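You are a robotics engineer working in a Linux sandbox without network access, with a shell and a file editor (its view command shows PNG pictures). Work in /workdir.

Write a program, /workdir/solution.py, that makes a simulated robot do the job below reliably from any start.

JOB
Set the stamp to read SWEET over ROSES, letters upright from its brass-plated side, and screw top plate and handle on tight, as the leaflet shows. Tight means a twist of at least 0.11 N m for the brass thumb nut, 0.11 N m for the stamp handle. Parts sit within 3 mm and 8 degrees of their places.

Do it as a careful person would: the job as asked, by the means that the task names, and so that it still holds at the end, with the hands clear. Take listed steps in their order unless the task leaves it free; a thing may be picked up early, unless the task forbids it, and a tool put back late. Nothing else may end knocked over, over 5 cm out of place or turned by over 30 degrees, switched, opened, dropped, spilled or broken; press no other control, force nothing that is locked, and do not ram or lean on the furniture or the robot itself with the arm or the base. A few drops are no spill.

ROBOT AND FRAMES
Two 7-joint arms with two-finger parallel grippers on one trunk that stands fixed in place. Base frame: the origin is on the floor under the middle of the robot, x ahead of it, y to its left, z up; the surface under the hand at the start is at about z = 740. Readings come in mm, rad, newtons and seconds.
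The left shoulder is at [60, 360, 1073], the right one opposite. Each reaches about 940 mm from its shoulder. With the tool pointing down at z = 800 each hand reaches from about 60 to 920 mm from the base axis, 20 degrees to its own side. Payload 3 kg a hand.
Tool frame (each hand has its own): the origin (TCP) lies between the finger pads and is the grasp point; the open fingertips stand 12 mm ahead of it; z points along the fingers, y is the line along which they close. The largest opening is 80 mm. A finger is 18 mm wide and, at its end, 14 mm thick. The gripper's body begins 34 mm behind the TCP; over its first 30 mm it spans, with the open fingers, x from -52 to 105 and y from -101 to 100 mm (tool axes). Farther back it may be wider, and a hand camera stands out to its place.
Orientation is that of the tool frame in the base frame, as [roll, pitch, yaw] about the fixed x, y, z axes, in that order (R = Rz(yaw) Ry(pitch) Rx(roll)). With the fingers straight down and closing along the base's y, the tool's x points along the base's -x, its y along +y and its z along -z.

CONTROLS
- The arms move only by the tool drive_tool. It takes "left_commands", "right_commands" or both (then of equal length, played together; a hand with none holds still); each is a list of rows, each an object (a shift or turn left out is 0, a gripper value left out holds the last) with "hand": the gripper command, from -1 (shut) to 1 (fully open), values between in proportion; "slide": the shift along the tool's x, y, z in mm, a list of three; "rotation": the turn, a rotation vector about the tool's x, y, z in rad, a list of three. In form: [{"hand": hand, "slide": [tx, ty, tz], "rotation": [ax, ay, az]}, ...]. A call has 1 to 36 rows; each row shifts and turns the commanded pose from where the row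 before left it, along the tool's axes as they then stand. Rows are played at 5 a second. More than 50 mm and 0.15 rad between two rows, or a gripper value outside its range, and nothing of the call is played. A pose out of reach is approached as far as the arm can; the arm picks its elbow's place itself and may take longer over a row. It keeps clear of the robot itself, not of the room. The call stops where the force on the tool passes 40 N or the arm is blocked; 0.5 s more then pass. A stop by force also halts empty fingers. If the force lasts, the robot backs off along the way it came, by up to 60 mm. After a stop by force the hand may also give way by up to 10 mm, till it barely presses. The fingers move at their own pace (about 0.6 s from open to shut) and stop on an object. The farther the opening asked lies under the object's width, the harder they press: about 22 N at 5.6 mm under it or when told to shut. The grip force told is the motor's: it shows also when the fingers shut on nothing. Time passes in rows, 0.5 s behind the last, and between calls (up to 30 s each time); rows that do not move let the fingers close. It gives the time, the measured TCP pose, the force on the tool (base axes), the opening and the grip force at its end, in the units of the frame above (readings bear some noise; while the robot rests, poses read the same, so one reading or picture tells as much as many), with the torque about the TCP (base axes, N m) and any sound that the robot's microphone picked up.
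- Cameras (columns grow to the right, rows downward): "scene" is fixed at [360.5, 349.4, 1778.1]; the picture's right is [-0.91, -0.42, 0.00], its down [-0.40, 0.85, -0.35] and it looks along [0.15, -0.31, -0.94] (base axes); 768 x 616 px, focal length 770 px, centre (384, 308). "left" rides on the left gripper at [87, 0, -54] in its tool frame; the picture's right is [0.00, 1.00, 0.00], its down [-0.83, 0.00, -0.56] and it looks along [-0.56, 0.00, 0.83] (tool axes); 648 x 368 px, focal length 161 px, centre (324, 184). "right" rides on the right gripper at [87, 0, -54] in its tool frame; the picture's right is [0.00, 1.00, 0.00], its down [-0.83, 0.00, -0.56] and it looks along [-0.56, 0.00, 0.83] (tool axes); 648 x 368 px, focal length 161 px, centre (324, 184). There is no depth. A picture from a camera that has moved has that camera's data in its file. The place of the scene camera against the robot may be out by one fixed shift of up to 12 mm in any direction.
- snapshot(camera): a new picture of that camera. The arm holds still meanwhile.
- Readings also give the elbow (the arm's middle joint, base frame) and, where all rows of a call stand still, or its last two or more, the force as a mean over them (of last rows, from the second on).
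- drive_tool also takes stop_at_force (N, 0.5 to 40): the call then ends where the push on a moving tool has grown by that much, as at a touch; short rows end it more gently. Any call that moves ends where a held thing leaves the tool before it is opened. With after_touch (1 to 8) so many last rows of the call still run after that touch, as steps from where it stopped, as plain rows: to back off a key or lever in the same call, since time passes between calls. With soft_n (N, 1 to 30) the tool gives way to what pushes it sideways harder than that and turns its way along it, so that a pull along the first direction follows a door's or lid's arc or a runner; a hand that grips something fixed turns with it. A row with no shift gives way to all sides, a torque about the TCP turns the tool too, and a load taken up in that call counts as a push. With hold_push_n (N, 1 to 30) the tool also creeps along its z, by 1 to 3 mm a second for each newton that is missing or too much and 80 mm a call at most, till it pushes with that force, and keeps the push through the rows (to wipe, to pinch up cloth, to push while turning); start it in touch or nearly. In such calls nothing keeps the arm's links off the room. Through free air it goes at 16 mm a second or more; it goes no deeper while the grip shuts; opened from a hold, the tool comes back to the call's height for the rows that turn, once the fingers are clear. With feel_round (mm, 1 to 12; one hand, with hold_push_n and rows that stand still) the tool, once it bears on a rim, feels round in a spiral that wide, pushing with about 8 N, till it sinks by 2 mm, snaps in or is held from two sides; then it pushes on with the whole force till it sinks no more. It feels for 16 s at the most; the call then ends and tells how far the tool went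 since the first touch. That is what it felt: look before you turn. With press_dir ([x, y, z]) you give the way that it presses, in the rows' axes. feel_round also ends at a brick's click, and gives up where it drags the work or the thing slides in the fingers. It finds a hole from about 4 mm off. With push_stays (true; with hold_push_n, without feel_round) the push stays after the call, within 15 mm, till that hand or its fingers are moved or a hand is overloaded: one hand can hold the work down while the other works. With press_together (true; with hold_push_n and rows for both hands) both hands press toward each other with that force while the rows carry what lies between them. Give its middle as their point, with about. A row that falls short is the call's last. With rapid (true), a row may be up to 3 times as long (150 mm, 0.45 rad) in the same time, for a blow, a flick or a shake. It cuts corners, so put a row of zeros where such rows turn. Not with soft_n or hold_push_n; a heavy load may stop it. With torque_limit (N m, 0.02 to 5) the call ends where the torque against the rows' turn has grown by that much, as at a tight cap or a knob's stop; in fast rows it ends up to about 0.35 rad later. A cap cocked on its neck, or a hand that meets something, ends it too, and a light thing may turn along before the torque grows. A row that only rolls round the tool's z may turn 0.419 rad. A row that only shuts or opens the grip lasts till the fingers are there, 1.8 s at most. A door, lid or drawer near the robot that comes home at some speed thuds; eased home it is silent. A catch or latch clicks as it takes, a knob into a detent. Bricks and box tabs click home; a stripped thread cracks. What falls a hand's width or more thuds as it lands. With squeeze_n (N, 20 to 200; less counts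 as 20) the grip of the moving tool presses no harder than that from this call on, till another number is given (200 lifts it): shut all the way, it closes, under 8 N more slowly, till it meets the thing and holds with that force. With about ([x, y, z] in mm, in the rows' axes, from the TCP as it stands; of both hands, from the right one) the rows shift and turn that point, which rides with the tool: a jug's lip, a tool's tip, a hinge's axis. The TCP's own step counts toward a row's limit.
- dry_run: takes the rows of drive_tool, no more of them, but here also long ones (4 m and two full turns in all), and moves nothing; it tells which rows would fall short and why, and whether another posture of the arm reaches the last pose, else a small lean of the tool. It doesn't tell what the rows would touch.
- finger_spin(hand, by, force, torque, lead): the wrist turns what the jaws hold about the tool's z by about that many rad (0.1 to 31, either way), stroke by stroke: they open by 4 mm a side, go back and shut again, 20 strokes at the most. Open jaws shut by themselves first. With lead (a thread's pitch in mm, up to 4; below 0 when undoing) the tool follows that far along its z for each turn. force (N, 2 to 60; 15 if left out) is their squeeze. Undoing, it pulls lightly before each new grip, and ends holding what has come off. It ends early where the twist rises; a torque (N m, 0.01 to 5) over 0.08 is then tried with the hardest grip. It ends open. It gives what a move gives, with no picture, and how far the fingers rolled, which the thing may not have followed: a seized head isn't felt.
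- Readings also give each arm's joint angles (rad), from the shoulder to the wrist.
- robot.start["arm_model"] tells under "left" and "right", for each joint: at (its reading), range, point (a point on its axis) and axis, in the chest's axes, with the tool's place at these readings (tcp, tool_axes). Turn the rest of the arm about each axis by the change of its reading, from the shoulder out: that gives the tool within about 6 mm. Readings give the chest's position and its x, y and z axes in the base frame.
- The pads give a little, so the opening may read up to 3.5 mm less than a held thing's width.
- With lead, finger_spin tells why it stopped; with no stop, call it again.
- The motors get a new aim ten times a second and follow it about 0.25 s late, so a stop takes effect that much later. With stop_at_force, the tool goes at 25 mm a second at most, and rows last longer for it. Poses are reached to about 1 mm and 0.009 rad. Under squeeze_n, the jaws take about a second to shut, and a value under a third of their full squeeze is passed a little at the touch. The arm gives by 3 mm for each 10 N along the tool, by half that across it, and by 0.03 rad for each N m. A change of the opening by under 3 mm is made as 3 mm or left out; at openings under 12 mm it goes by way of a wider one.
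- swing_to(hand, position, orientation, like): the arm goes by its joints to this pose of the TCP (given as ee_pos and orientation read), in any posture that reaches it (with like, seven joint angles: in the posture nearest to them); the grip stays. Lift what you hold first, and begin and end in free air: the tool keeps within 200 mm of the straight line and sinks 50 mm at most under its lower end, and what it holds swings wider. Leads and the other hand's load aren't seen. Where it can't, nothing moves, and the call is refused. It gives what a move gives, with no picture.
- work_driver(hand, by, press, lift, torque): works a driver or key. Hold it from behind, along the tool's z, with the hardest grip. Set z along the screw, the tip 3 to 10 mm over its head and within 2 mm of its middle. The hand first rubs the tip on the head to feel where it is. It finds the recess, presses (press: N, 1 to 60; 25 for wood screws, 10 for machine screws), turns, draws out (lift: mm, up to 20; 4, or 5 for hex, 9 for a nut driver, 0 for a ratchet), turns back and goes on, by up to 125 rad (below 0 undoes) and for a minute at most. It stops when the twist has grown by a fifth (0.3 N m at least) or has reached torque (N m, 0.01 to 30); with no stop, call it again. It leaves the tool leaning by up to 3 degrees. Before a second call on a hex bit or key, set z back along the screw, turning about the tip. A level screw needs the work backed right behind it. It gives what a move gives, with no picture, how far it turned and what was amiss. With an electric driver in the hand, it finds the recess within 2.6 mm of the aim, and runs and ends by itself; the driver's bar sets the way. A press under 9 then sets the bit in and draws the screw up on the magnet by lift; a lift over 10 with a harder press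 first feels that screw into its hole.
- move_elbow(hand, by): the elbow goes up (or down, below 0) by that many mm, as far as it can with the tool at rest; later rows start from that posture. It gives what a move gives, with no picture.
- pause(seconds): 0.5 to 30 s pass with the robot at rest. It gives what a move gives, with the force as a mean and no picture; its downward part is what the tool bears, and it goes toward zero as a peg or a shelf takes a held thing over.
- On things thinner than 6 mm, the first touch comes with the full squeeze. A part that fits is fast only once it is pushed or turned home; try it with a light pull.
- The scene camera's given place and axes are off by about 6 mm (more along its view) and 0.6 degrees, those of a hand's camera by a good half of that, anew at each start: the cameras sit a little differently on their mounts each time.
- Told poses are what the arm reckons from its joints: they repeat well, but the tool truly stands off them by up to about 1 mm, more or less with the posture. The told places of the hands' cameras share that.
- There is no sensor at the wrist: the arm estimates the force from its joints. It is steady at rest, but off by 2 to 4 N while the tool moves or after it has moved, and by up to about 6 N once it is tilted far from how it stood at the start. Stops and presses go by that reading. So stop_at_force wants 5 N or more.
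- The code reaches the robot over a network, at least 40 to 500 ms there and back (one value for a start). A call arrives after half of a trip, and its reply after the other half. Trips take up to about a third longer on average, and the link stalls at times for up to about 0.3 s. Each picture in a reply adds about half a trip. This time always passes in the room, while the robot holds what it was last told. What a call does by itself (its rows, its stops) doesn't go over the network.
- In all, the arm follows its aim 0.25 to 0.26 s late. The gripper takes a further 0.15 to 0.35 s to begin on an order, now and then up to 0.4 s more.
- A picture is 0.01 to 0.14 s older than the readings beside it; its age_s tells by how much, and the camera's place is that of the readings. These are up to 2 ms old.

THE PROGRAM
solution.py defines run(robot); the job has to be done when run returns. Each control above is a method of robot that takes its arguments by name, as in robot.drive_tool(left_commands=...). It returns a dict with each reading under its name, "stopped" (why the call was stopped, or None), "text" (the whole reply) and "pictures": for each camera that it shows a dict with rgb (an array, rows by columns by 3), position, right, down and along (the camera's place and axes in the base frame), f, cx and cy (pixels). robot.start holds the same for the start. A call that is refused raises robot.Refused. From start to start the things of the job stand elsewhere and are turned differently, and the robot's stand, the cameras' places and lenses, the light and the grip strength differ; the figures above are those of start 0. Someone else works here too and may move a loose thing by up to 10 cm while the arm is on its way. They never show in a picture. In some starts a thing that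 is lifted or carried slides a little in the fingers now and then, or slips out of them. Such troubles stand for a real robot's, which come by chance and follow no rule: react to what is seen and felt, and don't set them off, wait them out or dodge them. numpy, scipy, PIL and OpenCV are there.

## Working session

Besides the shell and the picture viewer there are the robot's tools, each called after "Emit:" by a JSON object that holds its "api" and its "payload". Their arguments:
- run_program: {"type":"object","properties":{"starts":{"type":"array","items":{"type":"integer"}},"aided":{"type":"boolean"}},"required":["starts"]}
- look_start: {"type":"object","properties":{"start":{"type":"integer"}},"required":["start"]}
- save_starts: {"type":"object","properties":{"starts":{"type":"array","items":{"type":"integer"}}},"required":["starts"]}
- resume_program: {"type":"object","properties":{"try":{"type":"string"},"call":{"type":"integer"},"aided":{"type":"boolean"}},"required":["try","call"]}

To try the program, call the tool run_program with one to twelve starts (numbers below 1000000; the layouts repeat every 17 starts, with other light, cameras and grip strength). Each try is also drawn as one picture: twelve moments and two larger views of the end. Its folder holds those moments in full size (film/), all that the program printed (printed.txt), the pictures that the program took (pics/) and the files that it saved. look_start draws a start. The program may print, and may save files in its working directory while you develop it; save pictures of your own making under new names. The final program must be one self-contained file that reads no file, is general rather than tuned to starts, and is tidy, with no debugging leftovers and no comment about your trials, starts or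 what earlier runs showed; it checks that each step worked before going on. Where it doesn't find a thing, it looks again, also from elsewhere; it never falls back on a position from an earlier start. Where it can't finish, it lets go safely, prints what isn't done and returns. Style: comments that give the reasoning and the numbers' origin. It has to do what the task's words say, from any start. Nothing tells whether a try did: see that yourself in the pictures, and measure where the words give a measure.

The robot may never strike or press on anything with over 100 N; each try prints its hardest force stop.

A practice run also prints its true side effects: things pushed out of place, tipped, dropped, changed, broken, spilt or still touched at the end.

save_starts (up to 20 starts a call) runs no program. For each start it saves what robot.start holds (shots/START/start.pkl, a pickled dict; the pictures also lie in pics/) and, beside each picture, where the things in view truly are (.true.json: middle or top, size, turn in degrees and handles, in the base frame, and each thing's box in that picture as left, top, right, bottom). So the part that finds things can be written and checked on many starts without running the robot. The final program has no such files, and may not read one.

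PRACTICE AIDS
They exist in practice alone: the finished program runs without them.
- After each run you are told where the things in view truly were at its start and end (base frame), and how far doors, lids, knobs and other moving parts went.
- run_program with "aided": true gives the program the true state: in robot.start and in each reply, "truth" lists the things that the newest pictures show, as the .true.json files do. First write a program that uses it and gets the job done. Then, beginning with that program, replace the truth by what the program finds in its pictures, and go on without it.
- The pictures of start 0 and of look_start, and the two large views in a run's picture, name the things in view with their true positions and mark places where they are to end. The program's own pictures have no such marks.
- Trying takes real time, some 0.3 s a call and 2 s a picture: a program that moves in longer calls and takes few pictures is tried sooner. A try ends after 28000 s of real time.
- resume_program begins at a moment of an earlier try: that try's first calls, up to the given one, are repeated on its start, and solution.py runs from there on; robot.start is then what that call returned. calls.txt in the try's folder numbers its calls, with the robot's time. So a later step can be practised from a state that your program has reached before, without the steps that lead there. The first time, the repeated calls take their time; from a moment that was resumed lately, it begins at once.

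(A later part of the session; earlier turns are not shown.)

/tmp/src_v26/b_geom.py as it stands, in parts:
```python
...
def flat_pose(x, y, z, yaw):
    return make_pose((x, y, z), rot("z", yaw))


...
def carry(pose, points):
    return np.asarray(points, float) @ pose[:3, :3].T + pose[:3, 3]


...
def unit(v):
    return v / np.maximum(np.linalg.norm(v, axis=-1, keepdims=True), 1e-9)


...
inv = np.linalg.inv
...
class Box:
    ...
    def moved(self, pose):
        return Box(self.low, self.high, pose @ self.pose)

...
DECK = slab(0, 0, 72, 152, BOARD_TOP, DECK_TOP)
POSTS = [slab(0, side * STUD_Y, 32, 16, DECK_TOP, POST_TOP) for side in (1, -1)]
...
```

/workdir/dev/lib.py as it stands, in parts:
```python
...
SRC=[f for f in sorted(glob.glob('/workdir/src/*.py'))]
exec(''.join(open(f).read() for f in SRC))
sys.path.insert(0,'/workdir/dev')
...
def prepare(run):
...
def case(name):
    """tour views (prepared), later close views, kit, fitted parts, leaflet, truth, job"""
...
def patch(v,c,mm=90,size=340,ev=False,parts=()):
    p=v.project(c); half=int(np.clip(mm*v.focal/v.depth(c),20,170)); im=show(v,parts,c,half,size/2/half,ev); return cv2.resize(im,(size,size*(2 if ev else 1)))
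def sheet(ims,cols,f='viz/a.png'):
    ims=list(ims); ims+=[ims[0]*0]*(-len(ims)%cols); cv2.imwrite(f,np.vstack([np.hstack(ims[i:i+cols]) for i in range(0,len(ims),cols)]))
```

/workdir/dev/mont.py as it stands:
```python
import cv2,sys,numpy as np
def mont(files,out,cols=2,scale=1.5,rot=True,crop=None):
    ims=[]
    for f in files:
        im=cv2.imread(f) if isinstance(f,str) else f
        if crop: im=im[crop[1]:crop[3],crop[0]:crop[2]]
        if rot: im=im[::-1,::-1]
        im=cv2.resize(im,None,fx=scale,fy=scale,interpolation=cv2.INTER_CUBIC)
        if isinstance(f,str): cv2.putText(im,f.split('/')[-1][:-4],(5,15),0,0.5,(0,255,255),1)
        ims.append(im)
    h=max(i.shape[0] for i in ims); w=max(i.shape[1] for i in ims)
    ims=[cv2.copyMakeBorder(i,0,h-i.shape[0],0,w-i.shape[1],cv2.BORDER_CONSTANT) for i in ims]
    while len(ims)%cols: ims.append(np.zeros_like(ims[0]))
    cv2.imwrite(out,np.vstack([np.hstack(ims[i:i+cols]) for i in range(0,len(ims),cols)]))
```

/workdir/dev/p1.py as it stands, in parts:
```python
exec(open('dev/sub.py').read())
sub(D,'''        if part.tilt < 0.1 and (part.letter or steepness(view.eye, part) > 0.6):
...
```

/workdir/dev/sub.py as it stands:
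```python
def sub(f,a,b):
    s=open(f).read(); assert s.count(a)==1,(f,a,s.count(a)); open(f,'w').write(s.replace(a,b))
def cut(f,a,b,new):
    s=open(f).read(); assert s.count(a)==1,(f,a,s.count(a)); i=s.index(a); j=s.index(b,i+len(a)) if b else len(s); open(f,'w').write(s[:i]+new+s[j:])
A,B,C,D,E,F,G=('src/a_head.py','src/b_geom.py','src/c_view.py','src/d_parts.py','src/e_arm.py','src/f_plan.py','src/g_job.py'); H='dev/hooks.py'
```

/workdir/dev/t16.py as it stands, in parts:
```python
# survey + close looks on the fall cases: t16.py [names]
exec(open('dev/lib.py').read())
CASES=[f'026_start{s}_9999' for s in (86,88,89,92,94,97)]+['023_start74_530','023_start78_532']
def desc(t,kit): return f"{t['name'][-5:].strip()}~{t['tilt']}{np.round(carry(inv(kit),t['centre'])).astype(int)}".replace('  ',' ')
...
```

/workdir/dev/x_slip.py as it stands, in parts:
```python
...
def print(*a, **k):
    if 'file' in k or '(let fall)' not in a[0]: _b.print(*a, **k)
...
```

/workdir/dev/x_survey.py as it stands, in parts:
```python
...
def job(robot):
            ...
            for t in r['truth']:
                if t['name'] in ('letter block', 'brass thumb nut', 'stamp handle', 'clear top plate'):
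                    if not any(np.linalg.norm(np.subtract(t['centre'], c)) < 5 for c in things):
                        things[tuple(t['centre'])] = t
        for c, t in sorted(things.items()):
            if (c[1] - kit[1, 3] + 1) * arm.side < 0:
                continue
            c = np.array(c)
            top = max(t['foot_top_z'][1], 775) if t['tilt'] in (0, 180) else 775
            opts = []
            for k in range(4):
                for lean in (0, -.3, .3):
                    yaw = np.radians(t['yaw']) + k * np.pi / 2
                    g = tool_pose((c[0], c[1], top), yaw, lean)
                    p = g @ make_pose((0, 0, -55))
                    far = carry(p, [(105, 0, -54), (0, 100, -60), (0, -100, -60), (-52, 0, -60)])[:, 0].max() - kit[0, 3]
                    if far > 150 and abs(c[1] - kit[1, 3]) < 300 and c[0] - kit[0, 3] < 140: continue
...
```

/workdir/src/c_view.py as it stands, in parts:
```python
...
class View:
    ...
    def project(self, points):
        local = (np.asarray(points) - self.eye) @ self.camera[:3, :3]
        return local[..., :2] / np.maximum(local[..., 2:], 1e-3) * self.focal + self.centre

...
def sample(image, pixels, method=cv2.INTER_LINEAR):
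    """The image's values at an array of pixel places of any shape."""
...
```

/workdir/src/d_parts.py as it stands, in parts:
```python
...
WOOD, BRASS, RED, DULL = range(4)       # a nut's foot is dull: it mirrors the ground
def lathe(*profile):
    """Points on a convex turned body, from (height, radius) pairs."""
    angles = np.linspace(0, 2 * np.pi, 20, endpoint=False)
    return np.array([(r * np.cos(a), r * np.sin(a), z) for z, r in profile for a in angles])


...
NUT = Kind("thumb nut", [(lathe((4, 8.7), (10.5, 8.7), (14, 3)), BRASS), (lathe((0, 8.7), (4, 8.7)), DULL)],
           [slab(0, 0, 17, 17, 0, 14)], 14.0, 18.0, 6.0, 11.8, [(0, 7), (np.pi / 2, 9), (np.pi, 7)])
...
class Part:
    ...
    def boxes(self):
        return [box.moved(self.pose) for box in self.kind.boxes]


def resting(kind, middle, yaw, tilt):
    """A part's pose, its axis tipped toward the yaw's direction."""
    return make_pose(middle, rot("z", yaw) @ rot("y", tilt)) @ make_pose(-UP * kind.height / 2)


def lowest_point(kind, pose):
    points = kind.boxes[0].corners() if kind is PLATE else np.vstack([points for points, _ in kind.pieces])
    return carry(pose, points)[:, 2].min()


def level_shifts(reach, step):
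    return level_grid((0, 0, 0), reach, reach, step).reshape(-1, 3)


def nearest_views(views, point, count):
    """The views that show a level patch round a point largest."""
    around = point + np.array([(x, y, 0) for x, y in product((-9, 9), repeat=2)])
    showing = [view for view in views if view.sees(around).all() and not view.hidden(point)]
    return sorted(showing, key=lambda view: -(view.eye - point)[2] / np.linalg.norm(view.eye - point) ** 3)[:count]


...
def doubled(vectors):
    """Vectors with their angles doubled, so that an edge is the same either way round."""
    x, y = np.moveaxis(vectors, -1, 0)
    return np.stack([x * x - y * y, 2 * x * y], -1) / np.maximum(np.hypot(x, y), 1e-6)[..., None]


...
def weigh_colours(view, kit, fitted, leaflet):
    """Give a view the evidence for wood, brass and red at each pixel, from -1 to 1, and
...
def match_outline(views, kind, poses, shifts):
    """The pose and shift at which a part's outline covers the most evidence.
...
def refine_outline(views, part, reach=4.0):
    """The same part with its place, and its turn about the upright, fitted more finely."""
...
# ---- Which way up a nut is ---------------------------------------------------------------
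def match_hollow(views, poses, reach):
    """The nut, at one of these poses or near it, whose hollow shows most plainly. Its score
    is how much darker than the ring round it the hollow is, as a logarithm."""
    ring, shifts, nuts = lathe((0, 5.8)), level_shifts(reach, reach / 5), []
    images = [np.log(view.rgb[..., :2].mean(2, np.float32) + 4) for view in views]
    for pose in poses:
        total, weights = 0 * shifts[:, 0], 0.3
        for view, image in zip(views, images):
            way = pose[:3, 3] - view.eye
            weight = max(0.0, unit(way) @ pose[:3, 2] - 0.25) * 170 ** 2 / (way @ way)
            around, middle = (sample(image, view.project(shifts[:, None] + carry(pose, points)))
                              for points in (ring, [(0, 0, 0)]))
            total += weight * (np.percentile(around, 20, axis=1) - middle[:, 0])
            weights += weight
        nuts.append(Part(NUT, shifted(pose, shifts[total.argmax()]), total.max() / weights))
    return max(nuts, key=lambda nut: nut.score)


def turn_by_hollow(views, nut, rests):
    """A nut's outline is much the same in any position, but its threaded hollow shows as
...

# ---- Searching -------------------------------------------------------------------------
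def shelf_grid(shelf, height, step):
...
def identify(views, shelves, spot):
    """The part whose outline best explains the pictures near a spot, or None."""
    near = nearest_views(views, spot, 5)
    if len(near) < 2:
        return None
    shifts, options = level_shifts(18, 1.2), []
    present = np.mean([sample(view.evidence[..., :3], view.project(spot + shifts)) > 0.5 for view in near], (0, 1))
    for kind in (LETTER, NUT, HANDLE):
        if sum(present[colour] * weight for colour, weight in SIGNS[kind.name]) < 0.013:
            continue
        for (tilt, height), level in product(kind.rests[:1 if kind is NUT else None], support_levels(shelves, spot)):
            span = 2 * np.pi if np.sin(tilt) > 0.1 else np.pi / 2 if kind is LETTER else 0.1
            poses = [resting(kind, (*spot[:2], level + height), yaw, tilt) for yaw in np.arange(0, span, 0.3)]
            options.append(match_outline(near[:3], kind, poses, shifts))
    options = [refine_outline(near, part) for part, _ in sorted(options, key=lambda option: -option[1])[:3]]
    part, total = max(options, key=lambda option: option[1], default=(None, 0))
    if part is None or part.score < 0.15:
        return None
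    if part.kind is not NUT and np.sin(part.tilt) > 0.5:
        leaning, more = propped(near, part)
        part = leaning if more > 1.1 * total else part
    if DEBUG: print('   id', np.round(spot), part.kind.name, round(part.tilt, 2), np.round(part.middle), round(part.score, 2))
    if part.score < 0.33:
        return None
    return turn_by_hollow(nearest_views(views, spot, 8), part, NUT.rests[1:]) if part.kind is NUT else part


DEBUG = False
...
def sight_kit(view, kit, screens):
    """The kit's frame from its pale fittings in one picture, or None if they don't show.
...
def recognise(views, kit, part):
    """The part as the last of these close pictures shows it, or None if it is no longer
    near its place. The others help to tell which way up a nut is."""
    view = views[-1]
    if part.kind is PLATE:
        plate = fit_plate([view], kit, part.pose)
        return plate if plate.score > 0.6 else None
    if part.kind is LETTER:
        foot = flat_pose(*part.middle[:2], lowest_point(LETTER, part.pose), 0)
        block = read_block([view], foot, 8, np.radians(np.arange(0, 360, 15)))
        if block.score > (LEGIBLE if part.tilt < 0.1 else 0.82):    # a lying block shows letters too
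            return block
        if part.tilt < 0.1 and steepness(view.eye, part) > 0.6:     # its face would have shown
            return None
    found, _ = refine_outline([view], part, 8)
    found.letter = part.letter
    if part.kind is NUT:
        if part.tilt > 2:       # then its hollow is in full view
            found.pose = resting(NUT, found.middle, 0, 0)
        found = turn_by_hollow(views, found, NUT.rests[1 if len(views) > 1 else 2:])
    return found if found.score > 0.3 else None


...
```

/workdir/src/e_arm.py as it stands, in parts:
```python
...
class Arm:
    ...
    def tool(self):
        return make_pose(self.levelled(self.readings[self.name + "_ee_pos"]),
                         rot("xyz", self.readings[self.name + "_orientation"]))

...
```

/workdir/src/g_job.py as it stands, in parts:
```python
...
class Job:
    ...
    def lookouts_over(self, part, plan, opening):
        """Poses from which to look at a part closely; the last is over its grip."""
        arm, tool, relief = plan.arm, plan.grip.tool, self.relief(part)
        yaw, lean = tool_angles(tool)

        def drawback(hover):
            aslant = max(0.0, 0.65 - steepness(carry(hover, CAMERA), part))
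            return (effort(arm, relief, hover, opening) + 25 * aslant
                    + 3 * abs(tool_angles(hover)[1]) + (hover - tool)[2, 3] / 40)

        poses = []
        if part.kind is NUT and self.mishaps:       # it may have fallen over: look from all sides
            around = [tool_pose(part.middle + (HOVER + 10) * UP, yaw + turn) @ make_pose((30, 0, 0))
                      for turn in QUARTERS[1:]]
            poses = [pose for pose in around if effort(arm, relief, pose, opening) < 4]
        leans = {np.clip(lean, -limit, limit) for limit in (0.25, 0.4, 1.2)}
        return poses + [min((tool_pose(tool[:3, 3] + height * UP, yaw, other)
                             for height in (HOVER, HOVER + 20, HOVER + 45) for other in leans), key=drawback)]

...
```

```bash
cd /workdir && export OMP_NUM_THREADS=1 OPENBLAS_NUM_THREADS=1 && cat > /tmp/t.py <<'E'
exec(open('dev/lib.py').read())
ims=[]; yaws=np.radians(np.arange(0,360,15))
for name in [f'026_start{s}_9999' for s in (86,88,89,92,94,97)]:
    VV,X,kit,fitted,lf,T,j=case(name)
    for t in T:
        if t['name'][-5:]!='b nut': continue
        c=np.array(t['centre']); W=[v for v in X if np.linalg.norm((v.tool[:3,3]-c)[:2])<12]
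        for v in W: sight_kit(v,kit,[b.moved(kit) for b in [DECK]+POSTS])
        lv=t['foot_top_z'][0]; o=[]
        for views in (nearest_views(VV,c,8),W):
            o+=[match_hollow(views,[resting(NUT,(*c[:2],lv+h),y,tl) for y in (yaws if tl<2 else [0])],4.0).score if views else 0 for tl,h in NUT.rests[1:]]
        print(name[9:11],t['tilt'],np.round(carry(inv(kit),c)),len(W),np.array(o))
        if t['tilt']>20 or carry(inv(kit),c)[2]>20:
            row=[patch(v,c,16,108) for v in W]; ims+=(row+[np.zeros((108,108,3),np.uint8)]*4)[:4]
sheet(ims,12)
E
python3 /tmp/t.py
```

```text
86 180 [ 98. 118.   7.] 0 [0.2  1.63 0.   0.  ]
86 87 [  53. -112.   18.] 3 [ 0.69 -0.31  0.47 -0.32]
88 87 [-75.  21.  18.] 3 [ 0.52 -0.5   0.51 -0.49]
88 87 [ -7. 151.  25.] 3 [ 0.95 -0.06  0.88 -0.11]
89 180 [-86. 136.  16.] 4 [0.3  1.65 0.22 2.07]
89 0 [-79. -71.  16.] 4 [ 0.35 -0.52  0.28 -0.51]
92 0 [ -27. -185.   23.] 4 [ 0.22  0.02  0.18 -0.03]
92 0 [ 18. 243.  23.] 4 [ 0.06 -0.19  0.7  -0.02]
94 0 [-39. 190.  23.] 3 [ 0.18 -0.17  0.24 -0.02]
94 0 [ -4. 131.  23.] 4 [ 0.23 -0.23  0.27 -0.04]
97 12 [ -40. -215.   23.] 4 [ 0.66  0.03  0.89 -0.  ]
97 0 [34. 95. 16.] 4 [ 0.22 -0.17  0.28 -0.4 ]
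```

View /workdir/viz/a.png

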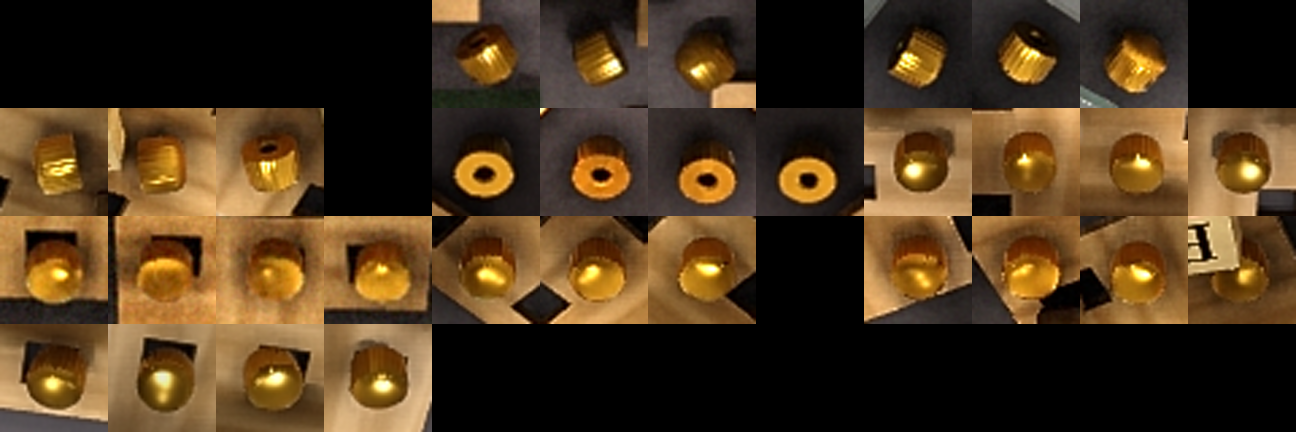

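```bash
cd /workdir && export OMP_NUM_THREADS=1 OPENBLAS_NUM_THREADS=1 && grep -n "plan\|MISHAP" runs/022_start61/trace.txt | tail -32 | head -3; grep -h "ODD.*nut" runs/023*/trace.txt | head -5; for s in 68 70 72 76 81 83; do grep -H "recog.*b nut.*tilt [1-9]" runs/023_start$s/trace.txt | head -3 | cut -c1-170; done
cat > /tmp/t.py <<'E'
exec(open('dev/lib.py').read())
yaws=np.radians(np.arange(0,180,7.5))
def knurl(views,mid,yaw):
    pose=resting(NUT,mid,yaw,np.pi/2); tot=0; w=0.3
    pts=carry(pose,[(-8.7*np.cos(a),8.7*np.sin(a),z) for a in np.linspace(-.6,.6,11) for z in np.arange(3,11.1,1)])
    for v in views:
        px=v.project(pts); way=doubled(unit(v.project(pts+pose[:3,2])-px)); k=(150/np.linalg.norm(mid-v.eye))**2
        tot+=k*(sample(v.evidence[...,3:],px)*way).sum(1).mean(); w+=k
    return tot/w
def row(name,VV,X,kit,T):
    for t in T:
        if t['name'][-5:]!='b nut': continue
        c=np.array(t['centre']); W=[v for v in X if np.linalg.norm((v.tool[:3,3]-c)[:2])<12]
        for v in W: sight_kit(v,kit,[b.moved(kit) for b in [DECK]+POSTS])
        mid=np.r_[c[:2],t['foot_top_z'][0]+9]; o=[]
        for views in [nearest_views(VV,c,8),W]+[[w] for w in W]:
            s=[knurl(views,mid,y) for y in yaws]; o.append(f'{max(s):.2f}@{np.degrees(yaws[np.argmax(s)]):.0f}')
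        print(name,t['tilt'],t['yaw'],*o)
for name in [f'026_start{s}_9999' for s in (86,88,89,92,94,97)]:
    VV,X,kit,fitted,lf,T,j=case(name); row(name[9:11],VV,X,kit,T)
for run in [f'019_start{s}' for s in (6,15,0,2,3,4)]:
    VV,kit,fitted,T=prepare(run); row(run,VV,[],kit,T)
E
python3 /tmp/t.py
```

```text
222:[1043 2071.9]   plan SHIFT None [549. -40. 758.] tilt 1.6 left cost 3.5 [-2.21  0.7 ] > [ 2.62 -0.37] [432. -87.] 36.0
224:[1048 2089.0]   plan SHIFT None [549. -40. 758.] tilt 1.6 right cost 3.2 [ 1.25 -0.24] > [0.52 0.83] [ 392. -193.] 36.0
226:[1053 2106.4]   plan SHIFT None [550. -39. 758.] tilt 1.6 left cost 3.5 [-2.21  0.7 ] > [ 2.62 -0.37] [432. -87.] 36.0
86 180 62.0 0.13@82 0.00@0
86 87 -53.0 0.09@112 0.05@135 0.02@135 0.04@45 0.14@128
88 87 -86.0 0.10@0 0.03@90 0.02@82 0.07@172 0.07@82
88 87 43.0 0.12@128 0.09@128 0.14@128 0.07@128 0.05@112
89 180 165.0 0.07@15 0.06@172 0.12@135 0.14@30 0.07@135 0.05@45
89 0 24.0 0.06@0 0.06@105 0.15@7 0.20@112 0.16@30 0.24@98
92 0 -122.0 0.06@45 0.07@128 0.19@105 0.05@165 0.15@90 0.17@7
92 0 84.0 0.16@112 0.07@112 0.18@0 0.12@90 0.10@165 0.16@98
94 0 -174.0 0.10@98 0.13@105 0.22@128 0.12@53 0.15@105
94 0 48.0 0.08@105 0.08@105 0.05@128 0.07@45 0.12@128 0.13@82
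97 12 -99.0 0.12@98 0.09@98 0.12@90 0.15@98 0.16@105 0.18@22
97 0 -75.0 0.16@82 0.10@82 0.18@75 0.11@150 0.28@98 0.19@172
019_start6 0 121.0 0.06@120 0.00@0
019_start6 87 175.0 0.15@98 0.00@0
019_start15 0 13.0 0.08@105 0.00@0
019_start15 0 16.0 0.08@7 0.00@0
019_start0 180 -59.0 0.07@7 0.00@0
019_start0 180 59.0 0.07@22 0.00@0
019_start2 91 -180.0 0.14@105 0.00@0
019_start2 0 57.0 0.23@120 0.00@0
019_start3 87 -121.0 0.11@82 0.00@0
019_start3 0 115.0 0.12@150 0.00@0
019_start4 0 -8.0 0.16@90 0.00@0
019_start4 0 15.0 0.17@75 0.00@0
```

```bash
cd /workdir && export OMP_NUM_THREADS=1 OPENBLAS_NUM_THREADS=1 && cat > /tmp/t.py <<'E'
exec(open('dev/lib.py').read())
yaws=np.radians(np.arange(0,360,15))
def row(name,VV,X,kit,T,fb=None,lf=None):
    for t in T:
        if t['name'][-5:]!='b nut' or t['tilt']>150: continue
        c=np.array(t['centre']); W=[v for v in X if np.linalg.norm((v.tool[:3,3]-c)[:2])<12]
        for v in W: sight_kit(v,kit,[b.moved(kit) for b in [DECK]+POSTS]); weigh_colours(v,kit,fb,lf)
        lv=t['foot_top_z'][0]; o=[]
        for views in [nearest_views(VV,c,8),W]:
            if not views: continue
            up,tu=match_outline(views,NUT,[resting(NUT,(*c[:2],lv+7),0,0)],level_shifts(4,.5))
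            ly=[match_outline(views,NUT,[resting(NUT,(*c[:2],lv+9),y,np.pi/2)],level_shifts(4,.5)) for y in yaws]
            hs=[match_hollow(views,[p.pose],1.2) for p,_ in ly]; k=int(np.argmax([h.score for h in hs])); kk=int(np.argmax([t_ for _,t_ in ly]))
            o.append(f'up {up.score:.2f} | best outline {ly[kk][0].score:.2f} x{ly[kk][1]/tu:.2f} @{kk*15} | hollow {hs[k].score:.2f} @{k*15} x{ly[k][1]/tu:.2f} e{np.linalg.norm(hs[k].middle-c):.1f}   ')
        print(name,t['tilt'],t['yaw'],*o)
for name in [f'026_start{s}_9999' for s in (86,88,89,92,94,97)]:
    VV,X,kit,fitted,lf,T,j=case(name); row(name[9:11],VV,X,kit,T,[b for q in fitted for b in q.boxes()],lf)
for run in [f'019_start{s}' for s in (6,15,2,3,4)]:
    VV,kit,fitted,T=prepare(run); row(run[9:],VV,[],kit,T)
E
python3 /tmp/t.py
```

```text
86 87 -53.0 up 0.54 | best outline 0.56 x1.15 @120 | hollow 0.59 @30 x1.13 e4.5    up 0.45 | best outline 0.55 x1.31 @15 | hollow 0.25 @30 x1.31 e3.6   
88 87 -86.0 up 0.51 | best outline 0.61 x1.21 @180 | hollow 0.46 @15 x1.15 e3.7    up 0.49 | best outline 0.59 x1.28 @15 | hollow 0.25 @15 x1.28 e3.7   
88 87 43.0 up 0.48 | best outline 0.57 x1.24 @135 | hollow 0.87 @315 x1.15 e4.0    up 0.40 | best outline 0.57 x1.41 @120 | hollow 0.71 @315 x1.31 e3.8   
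89 0 24.0 up 0.79 | best outline 0.74 x0.97 @330 | hollow 0.13 @255 x0.96 e2.1    up 0.74 | best outline 0.68 x0.99 @165 | hollow -0.13 @300 x0.97 e3.4   
92 0 -122.0 up 0.73 | best outline 0.67 x0.92 @15 | hollow 0.23 @30 x0.91 e2.5    up 0.63 | best outline 0.53 x0.86 @0 | hollow 0.07 @30 x0.84 e3.1   
92 0 84.0 up 0.58 | best outline 0.49 x0.89 @90 | hollow 0.00 @150 x0.89 e2.7    up 0.57 | best outline 0.48 x0.91 @330 | hollow -0.09 @195 x0.85 e2.9   
94 0 -174.0 up 0.71 | best outline 0.63 x0.90 @135 | hollow 0.11 @330 x0.89 e2.2    up 0.61 | best outline 0.51 x0.88 @285 | hollow 0.00 @105 x0.87 e2.6   
94 0 48.0 up 0.66 | best outline 0.55 x0.88 @345 | hollow 0.21 @75 x0.87 e2.1    up 0.51 | best outline 0.42 x0.89 @15 | hollow 0.08 @60 x0.81 e2.5   
97 12 -99.0 up 0.70 | best outline 0.68 x1.02 @150 | hollow 0.17 @30 x1.01 e2.7    up 0.65 | best outline 0.65 x1.07 @165 | hollow 0.25 @30 x1.06 e2.8   
97 0 -75.0 up 0.67 | best outline 0.56 x0.89 @300 | hollow 0.02 @105 x0.86 e2.5    up 0.72 | best outline 0.65 x0.97 @330 | hollow -0.18 @210 x0.96 e2.2   
6 0 121.0 up 0.75 | best outline 0.64 x0.89 @180 | hollow -0.04 @255 x0.84 e3.2   
6 87 175.0 up 0.57 | best outline 0.59 x1.12 @90 | hollow 0.65 @270 x1.07 e3.5   
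15 0 13.0 up 0.77 | best outline 0.62 x0.85 @165 | hollow 0.00 @180 x0.85 e3.2   
15 0 16.0 up 0.81 | best outline 0.63 x0.82 @180 | hollow 0.01 @75 x0.76 e2.4   
2 91 -180.0 up 0.55 | best outline 0.61 x1.18 @165 | hollow 0.69 @255 x1.12 e2.0   
2 0 57.0 up 0.55 | best outline 0.38 x0.80 @135 | hollow 0.00 @150 x0.78 e4.0   
3 87 -121.0 up 0.45 | best outline 0.46 x1.17 @150 | hollow 0.40 @330 x1.12 e3.8   
3 0 115.0 up 0.77 | best outline 0.61 x0.85 @165 | hollow 0.00 @270 x0.80 e3.8   
4 0 -8.0 up 0.61 | best outline 0.50 x0.89 @45 | hollow 0.00 @105 x0.84 e3.8   
4 0 15.0 up 0.71 | best outline 0.56 x0.86 @45 | hollow 0.00 @150 x0.82 e4.7   
```

```bash
cd /workdir && export OMP_NUM_THREADS=1 OPENBLAS_NUM_THREADS=1 && cat > /tmp/t.py <<'E'
exec(open('dev/lib.py').read())
ims=[]
for name,c,yaw in (('026_start86_9999',(53,-112,18),30),('026_start88_9999',(-75,21,18),15),('026_start88_9999',(-7,151,25),315)):
    VV,X,kit,fitted,lf,T,j=case(name); c=carry(kit,c); t=min(T,key=lambda t:np.linalg.norm(t['centre']-c)); c=np.array(t['centre'])
    W=[v for v in X if np.linalg.norm((v.tool[:3,3]-c)[:2])<12]
    for v in W: sight_kit(v,kit,[b.moved(kit) for b in [DECK]+POSTS])
    p=match_outline(W,NUT,[resting(NUT,c,np.radians(yaw),np.pi/2)],level_shifts(5,.5))[0]; print(t,p.middle-c,p.pose[:3,2])
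    ims+=[patch(v,c,17,215,True,[Part(NUT,resting(NUT,c,np.radians(yaw),np.pi/2))]) for v in W[:3]]
sheet(ims,6)
E
python3 /tmp/t.py
```

```text
{'name': 'brass thumb nut', 'centre': [725.0, -22.0, 758.0], 'size': [18.0, 18.0, 14.0], 'yaw': -53.0, 'tilt': 87, 'foot_top_z': [746.0, 770.0]} [0.5 0.5 0. ] [0.87 0.5  0.  ]
{'name': 'brass thumb nut', 'centre': [597.0, 61.0, 758.0], 'size': [18.0, 18.0, 14.0], 'yaw': -86.0, 'tilt': 87, 'foot_top_z': [746.0, 770.0]} [0.5 0.  0. ] [0.97 0.26 0.  ]
{'name': 'brass thumb nut', 'centre': [665.0, 191.0, 765.0], 'size': [18.0, 18.0, 14.0], 'yaw': 43.0, 'tilt': 87, 'foot_top_z': [753.0, 777.0]} [0.5 0.  0. ] [ 0.71 -0.71  0.  ]
```

View /workdir/viz/a.png

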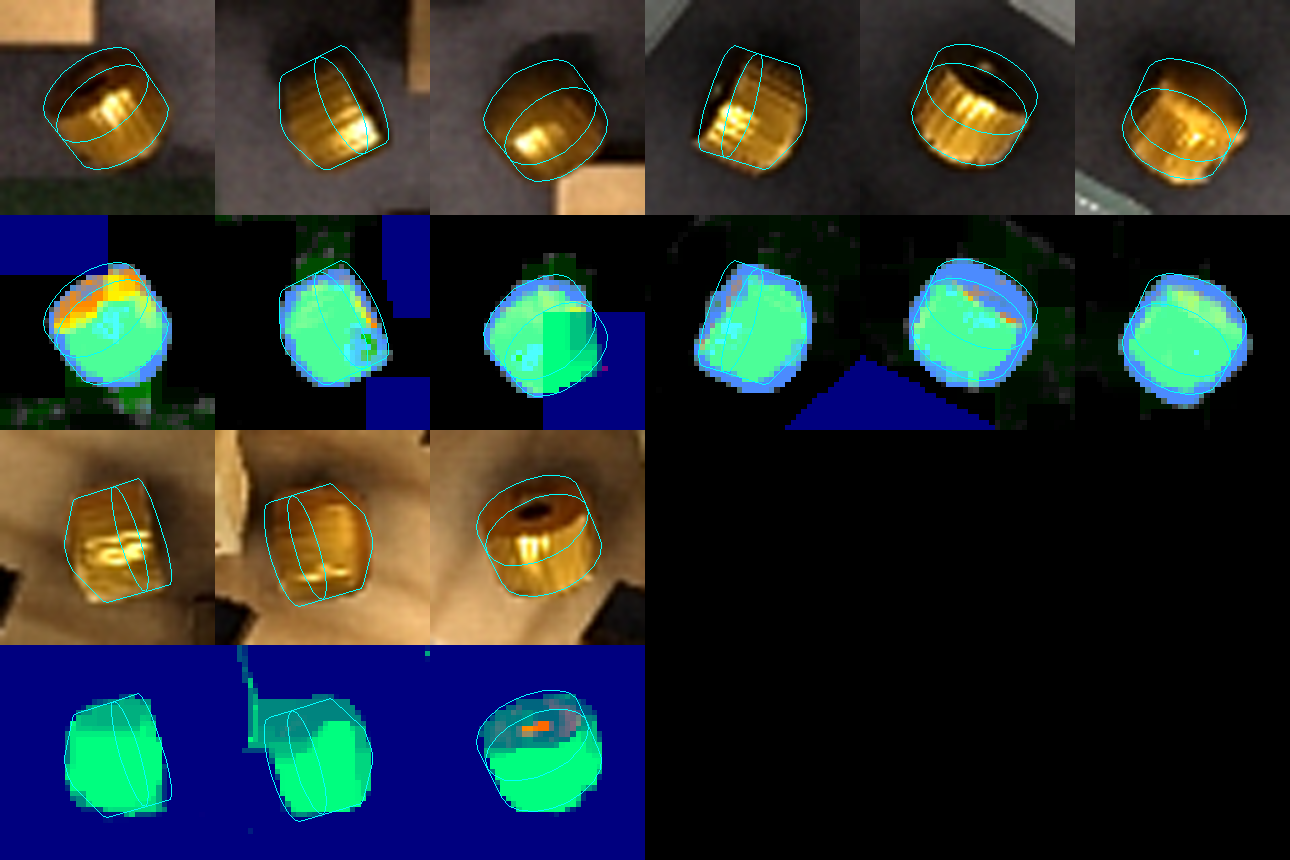

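```bash
cd /workdir && export OMP_NUM_THREADS=1 OPENBLAS_NUM_THREADS=1 && cat > /tmp/t.py <<'E'
src=open('dev/lib.py').read(); exec(src.replace("exec(''.join(open(f).read() for f in SRC))","exec(''.join(open(f).read() for f in SRC).replace('colour == DULL and pose[2, 2] < 0.5','False'))"))
import copy
yaws=np.radians(np.arange(0,360,15))
K2=copy.copy(NUT); K2.pieces=[(lathe((0.6,8.7),(10.5,8.7),(14,3)),BRASS),(lathe((0,8.7),(0.6,8.7)),DULL)]
def row(name,VV,X,kit,T,fb=None,lf=None):
    for t in T:
        if t['name'][-5:]!='b nut' or t['tilt']>150: continue
        c=np.array(t['centre']); W=[v for v in X if np.linalg.norm((v.tool[:3,3]-c)[:2])<12]
        for v in W: sight_kit(v,kit,[b.moved(kit) for b in [DECK]+POSTS]); weigh_colours(v,kit,fb,lf)
        lv=c[2]-(9 if t['tilt']>45 else 7); o=[]
        for views in [nearest_views(VV,c,8),W]:
            if not views: continue
            up,tu=match_outline(views,NUT,[resting(NUT,(*c[:2],lv+7),0,0)],level_shifts(4,.5))
            for K in (NUT,K2):
                ly=[match_outline(views,K,[resting(NUT,(*c[:2],lv+9),y,np.pi/2)],level_shifts(4,.5)) for y in yaws]; kk=int(np.argmax([t_ for _,t_ in ly]))
                o.append(f'x{ly[kk][1]/tu:.2f} @{kk*15}')
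            hs=[match_hollow(views,[p.pose],1.2) for p,_ in ly]; k=int(np.argmax([h.score for h in hs]))
            o.append(f'h{hs[k].score:.2f} @{k*15} x{ly[k][1]/tu:.2f} | ')
        print(name,t['tilt'],*o)
for name in [f'026_start{s}_9999' for s in (86,88,89,92,94,97)]:
    VV,X,kit,fitted,lf,T,j=case(name); row(name[9:11],VV,X,kit,T,[b for q in fitted for b in q.boxes()],lf)
for run in [f'019_start{s}' for s in (6,15,2,3,4)]:
    VV,kit,fitted,T=prepare(run); row(run[9:],VV,[],kit,T)
E
python3 /tmp/t.py
```

```text
86 87 x1.03 @210 x1.02 @210 h0.53 @15 x0.73 |  x0.92 @240 x1.02 @270 h0.33 @30 x0.99 | 
88 87 x0.86 @165 x1.04 @180 h0.64 @15 x1.01 |  x0.90 @150 x1.02 @165 h0.44 @30 x0.98 | 
88 87 x0.94 @165 x1.01 @150 h1.10 @315 x0.99 |  x0.95 @135 x1.09 @300 h0.87 @315 x1.07 | 
89 0 x0.72 @225 x0.89 @210 h0.33 @255 x0.85 |  x0.74 @255 x0.89 @255 h-0.06 @285 x0.88 | 
92 0 x0.81 @180 x0.88 @195 h0.23 @30 x0.79 |  x0.73 @135 x0.77 @195 h0.13 @30 x0.72 | 
92 0 x0.91 @195 x0.89 @165 h0.01 @315 x0.75 |  x0.76 @30 x0.80 @165 h0.05 @210 x0.79 | 
94 0 x0.80 @180 x0.86 @150 h0.12 @330 x0.77 |  x0.81 @105 x0.84 @135 h0.17 @0 x0.72 | 
94 0 x0.84 @180 x0.88 @180 h0.20 @75 x0.74 |  x0.84 @210 x0.90 @180 h0.07 @60 x0.77 | 
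97 12 x0.77 @135 x0.82 @210 h0.17 @30 x0.75 |  x0.68 @150 x0.73 @180 h0.26 @30 x0.68 | 
97 0 x0.92 @180 x0.90 @180 h0.13 @30 x0.69 |  x0.73 @195 x0.85 @180 h-0.00 @90 x0.78 | 
6 0 x0.74 @315 x0.79 @330 h0.06 @225 x0.72 | 
6 87 x0.93 @105 x0.93 @90 h0.73 @300 x0.75 | 
15 0 x0.70 @165 x0.80 @165 h0.00 @180 x0.80 | 
15 0 x0.70 @45 x0.76 @15 h0.01 @75 x0.66 | 
2 91 x0.98 @195 x1.08 @180 h0.56 @285 x0.90 | 
2 0 x0.85 @195 x0.74 @165 h0.06 @75 x0.25 | 
3 87 x1.04 @165 x1.02 @165 h0.42 @315 x0.77 | 
3 0 x0.76 @300 x0.78 @315 h0.00 @270 x0.74 | 
4 0 x0.90 @165 x0.88 @165 h0.00 @105 x0.79 | 
4 0 x0.86 @180 x0.84 @180 h0.10 @30 x0.59 | 
```

```bash
cd /workdir && export OMP_NUM_THREADS=1 OPENBLAS_NUM_THREADS=1 && python3 - <<'E'
exec(open('dev/sub.py').read())
cut(D,"def match_hollow(","# ---- Searching",'''def hollowness(views, nut):
    """How much darker a nut's foot is in its middle than round it, as a logarithm."""
    shifts, total, weights = level_shifts(1.2, 0.4)[:, None], np.zeros(1), 0.3
    for view in views:
        way = nut.pose[:3, 3] - view.eye
        weight = max(0.0, unit(way) @ nut.pose[:3, 2] - 0.25) * 170 ** 2 / (way @ way)
        around, middle = (np.log(sample(view.rgb, view.project(shifts + carry(nut.pose, lathe((0, radius)))))[..., :2].mean(2) + 4)
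                          for radius in (5.8, 0))
        total, weights = total + weight * (np.percentile(around, 20, axis=1) - middle[:, 0]), weights + weight
    return total.max() / weights


def turn_nut(views, nut):
    """The nut as it rests. Its outline is only a little larger when it has fallen over,
    but then its threaded hollow shows as a dark spot."""
    level, options = lowest_point(NUT, nut.pose), []
    for tilt, height in NUT.rests[::1 if len(views) > 1 else 2]:        # one view can't tell a lying one
        options += [match_outline(views, NUT, [resting(NUT, (*nut.middle[:2], level + height), yaw, tilt)], level_shifts(4, 0.5))
                    for yaw in (np.radians(np.arange(0, 360, 15)) if np.sin(tilt) > 0.1 else [0.0])]
    (standing, total), *others = options
    fallen = max((other for other, _ in others), key=lambda other: hollowness(views, other))
    if DEBUG: print('  nut', np.round(nut.middle), len(views), round(fallen.tilt, 1), f'{hollowness(views, fallen):.2f} x{max(more for _, more in others) / total:.2f}')
    larger = max(more for _, more in others) / max(total, 1.0)
    return fallen if hollowness(views, fallen) + 2 * (larger - 1) > 0.5 else standing


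''')
sub(D,"return turn_by_hollow(nearest_views(views, spot, 8), part, NUT.rests[1:]) if part.kind is NUT else part","return turn_nut(nearest_views(views, spot, 8), part) if part.kind is NUT else part")
sub(D,'''    if part.kind is NUT:
        if part.tilt > 2:       # then its hollow is in full view
            found.pose = resting(NUT, found.middle, 0, 0)
        found = turn_by_hollow(views, found, NUT.rests[1 if len(views) > 1 else 2:])
''','''    if part.kind is NUT:
        found = turn_nut(views, found)
        if found.tilt < 0.1:
            found, _ = refine_outline([view], found)
''')
sub(G,"if part.kind is NUT and self.mishaps:       # it may have fallen over: look from all sides","if part.kind is NUT and (self.mishaps or part.tilt > 0.1):      # if it may have fallen, from all sides")
E
cat > /tmp/t.py <<'E'
exec(open('dev/lib.py').read()); DEBUG=True
def row(name,VV,X,kit,T,fb=None,lf=None):
    for t in T:
        if t['name'][-5:]!='b nut': continue
        c=np.array(t['centre']); W=[v for v in X if np.linalg.norm((v.tool[:3,3]-c)[:2])<12]
        for v in W: sight_kit(v,kit,[b.moved(kit) for b in [DECK]+POSTS]); weigh_colours(v,kit,fb,lf)
        lv=c[2]-(9 if 135>t['tilt']>45 else 7); o=[]
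        for views in [nearest_views(VV,c,8),W]+[[w] for w in W[:2]]:
            if views:
                import io,contextlib; f=io.StringIO()
                with contextlib.redirect_stdout(f): p=turn_nut(views,Part(NUT,flat_pose(c[0]+1,c[1]-1,lv,0)))
                o.append(' '.join(f.getvalue().split()[-2:])+f' >{np.degrees(p.tilt):.0f} e{np.linalg.norm(p.middle-c):.1f} |')
        print(name,t['tilt'],*o)
for name in [f'026_start{s}_9999' for s in (86,88,89,92,94,97)]:
    VV,X,kit,fitted,lf,T,j=case(name); row(name[9:11],VV,X,kit,T,[b for q in fitted for b in q.boxes()],lf)
for run in [f'019_start{s}' for s in (6,15,0,2,3,4)]:
    VV,kit,fitted,T=prepare(run); row(run[9:],VV,[],kit,T)
E
python3 /tmp/t.py
```

```text
86 180 1.57 x1.06 >180 e1.8 |
86 87 0.75 x1.01 >90 e1.1 | 0.38 x1.14 >90 e0.7 | -0.15 x0.95 >0 e2.5 | -0.11 x0.84 >0 e3.0 |
88 87 0.61 x1.08 >90 e0.5 | 0.56 x1.14 >90 e0.5 | -0.07 x0.94 >0 e3.0 | -0.20 x0.99 >0 e2.7 |
88 87 1.08 x1.05 >90 e0.7 | 0.88 x1.12 >90 e0.5 | -0.13 x0.87 >0 e2.3 | -0.16 x0.90 >0 e2.5 |
89 180 1.49 x1.07 >180 e0.0 | 2.08 x1.17 >180 e1.0 | 1.77 x1.03 >180 e1.1 | 1.49 x1.02 >180 e1.1 |
89 0 0.06 x0.98 >0 e0.5 | -0.13 x1.00 >0 e1.1 | -0.50 x1.01 >0 e2.0 | -0.48 x0.98 >0 e1.1 |
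92 0 0.22 x0.92 >0 e1.0 | 0.09 x0.86 >0 e1.0 | -0.72 x0.83 >0 e0.5 | -0.04 x0.92 >0 e1.0 |
92 0 0.00 x0.90 >0 e1.1 | -0.03 x0.90 >0 e0.7 | -0.02 x0.74 >0 e0.7 | 0.10 x0.74 >0 e0.7 |
94 0 0.06 x0.90 >0 e0.0 | 0.00 x0.88 >0 e0.7 | -0.54 x0.76 >0 e1.0 | -0.03 x0.85 >0 e0.5 |
94 0 0.15 x0.88 >0 e0.5 | 0.06 x0.90 >0 e1.6 | -0.24 x0.80 >0 e1.5 | 0.01 x0.85 >0 e1.1 |
97 12 0.17 x0.87 >0 e0.5 | 0.24 x0.83 >0 e0.5 | -0.51 x0.79 >0 e1.0 | -0.58 x0.85 >0 e0.0 |
97 0 0.01 x0.89 >0 e0.5 | -0.23 x0.97 >0 e0.7 | -0.07 x0.97 >0 e1.1 | -0.25 x0.95 >0 e1.6 |
6 0 -0.04 x0.89 >0 e0.5 |
6 87 0.53 x0.97 >0 e2.1 |
15 0 0.00 x0.85 >0 e0.0 |
15 0 0.00 x0.82 >0 e0.5 |
0 180 1.06 x1.15 >180 e2.5 |
0 180 1.46 x1.10 >180 e1.8 |
2 91 0.73 x1.10 >90 e1.6 |
2 0 0.00 x0.81 >0 e0.7 |
3 87 0.54 x1.00 >90 e0.7 |
3 0 0.00 x0.86 >0 e0.5 |
4 0 0.00 x0.89 >0 e1.1 |
4 0 0.00 x0.86 >0 e0.7 |
```

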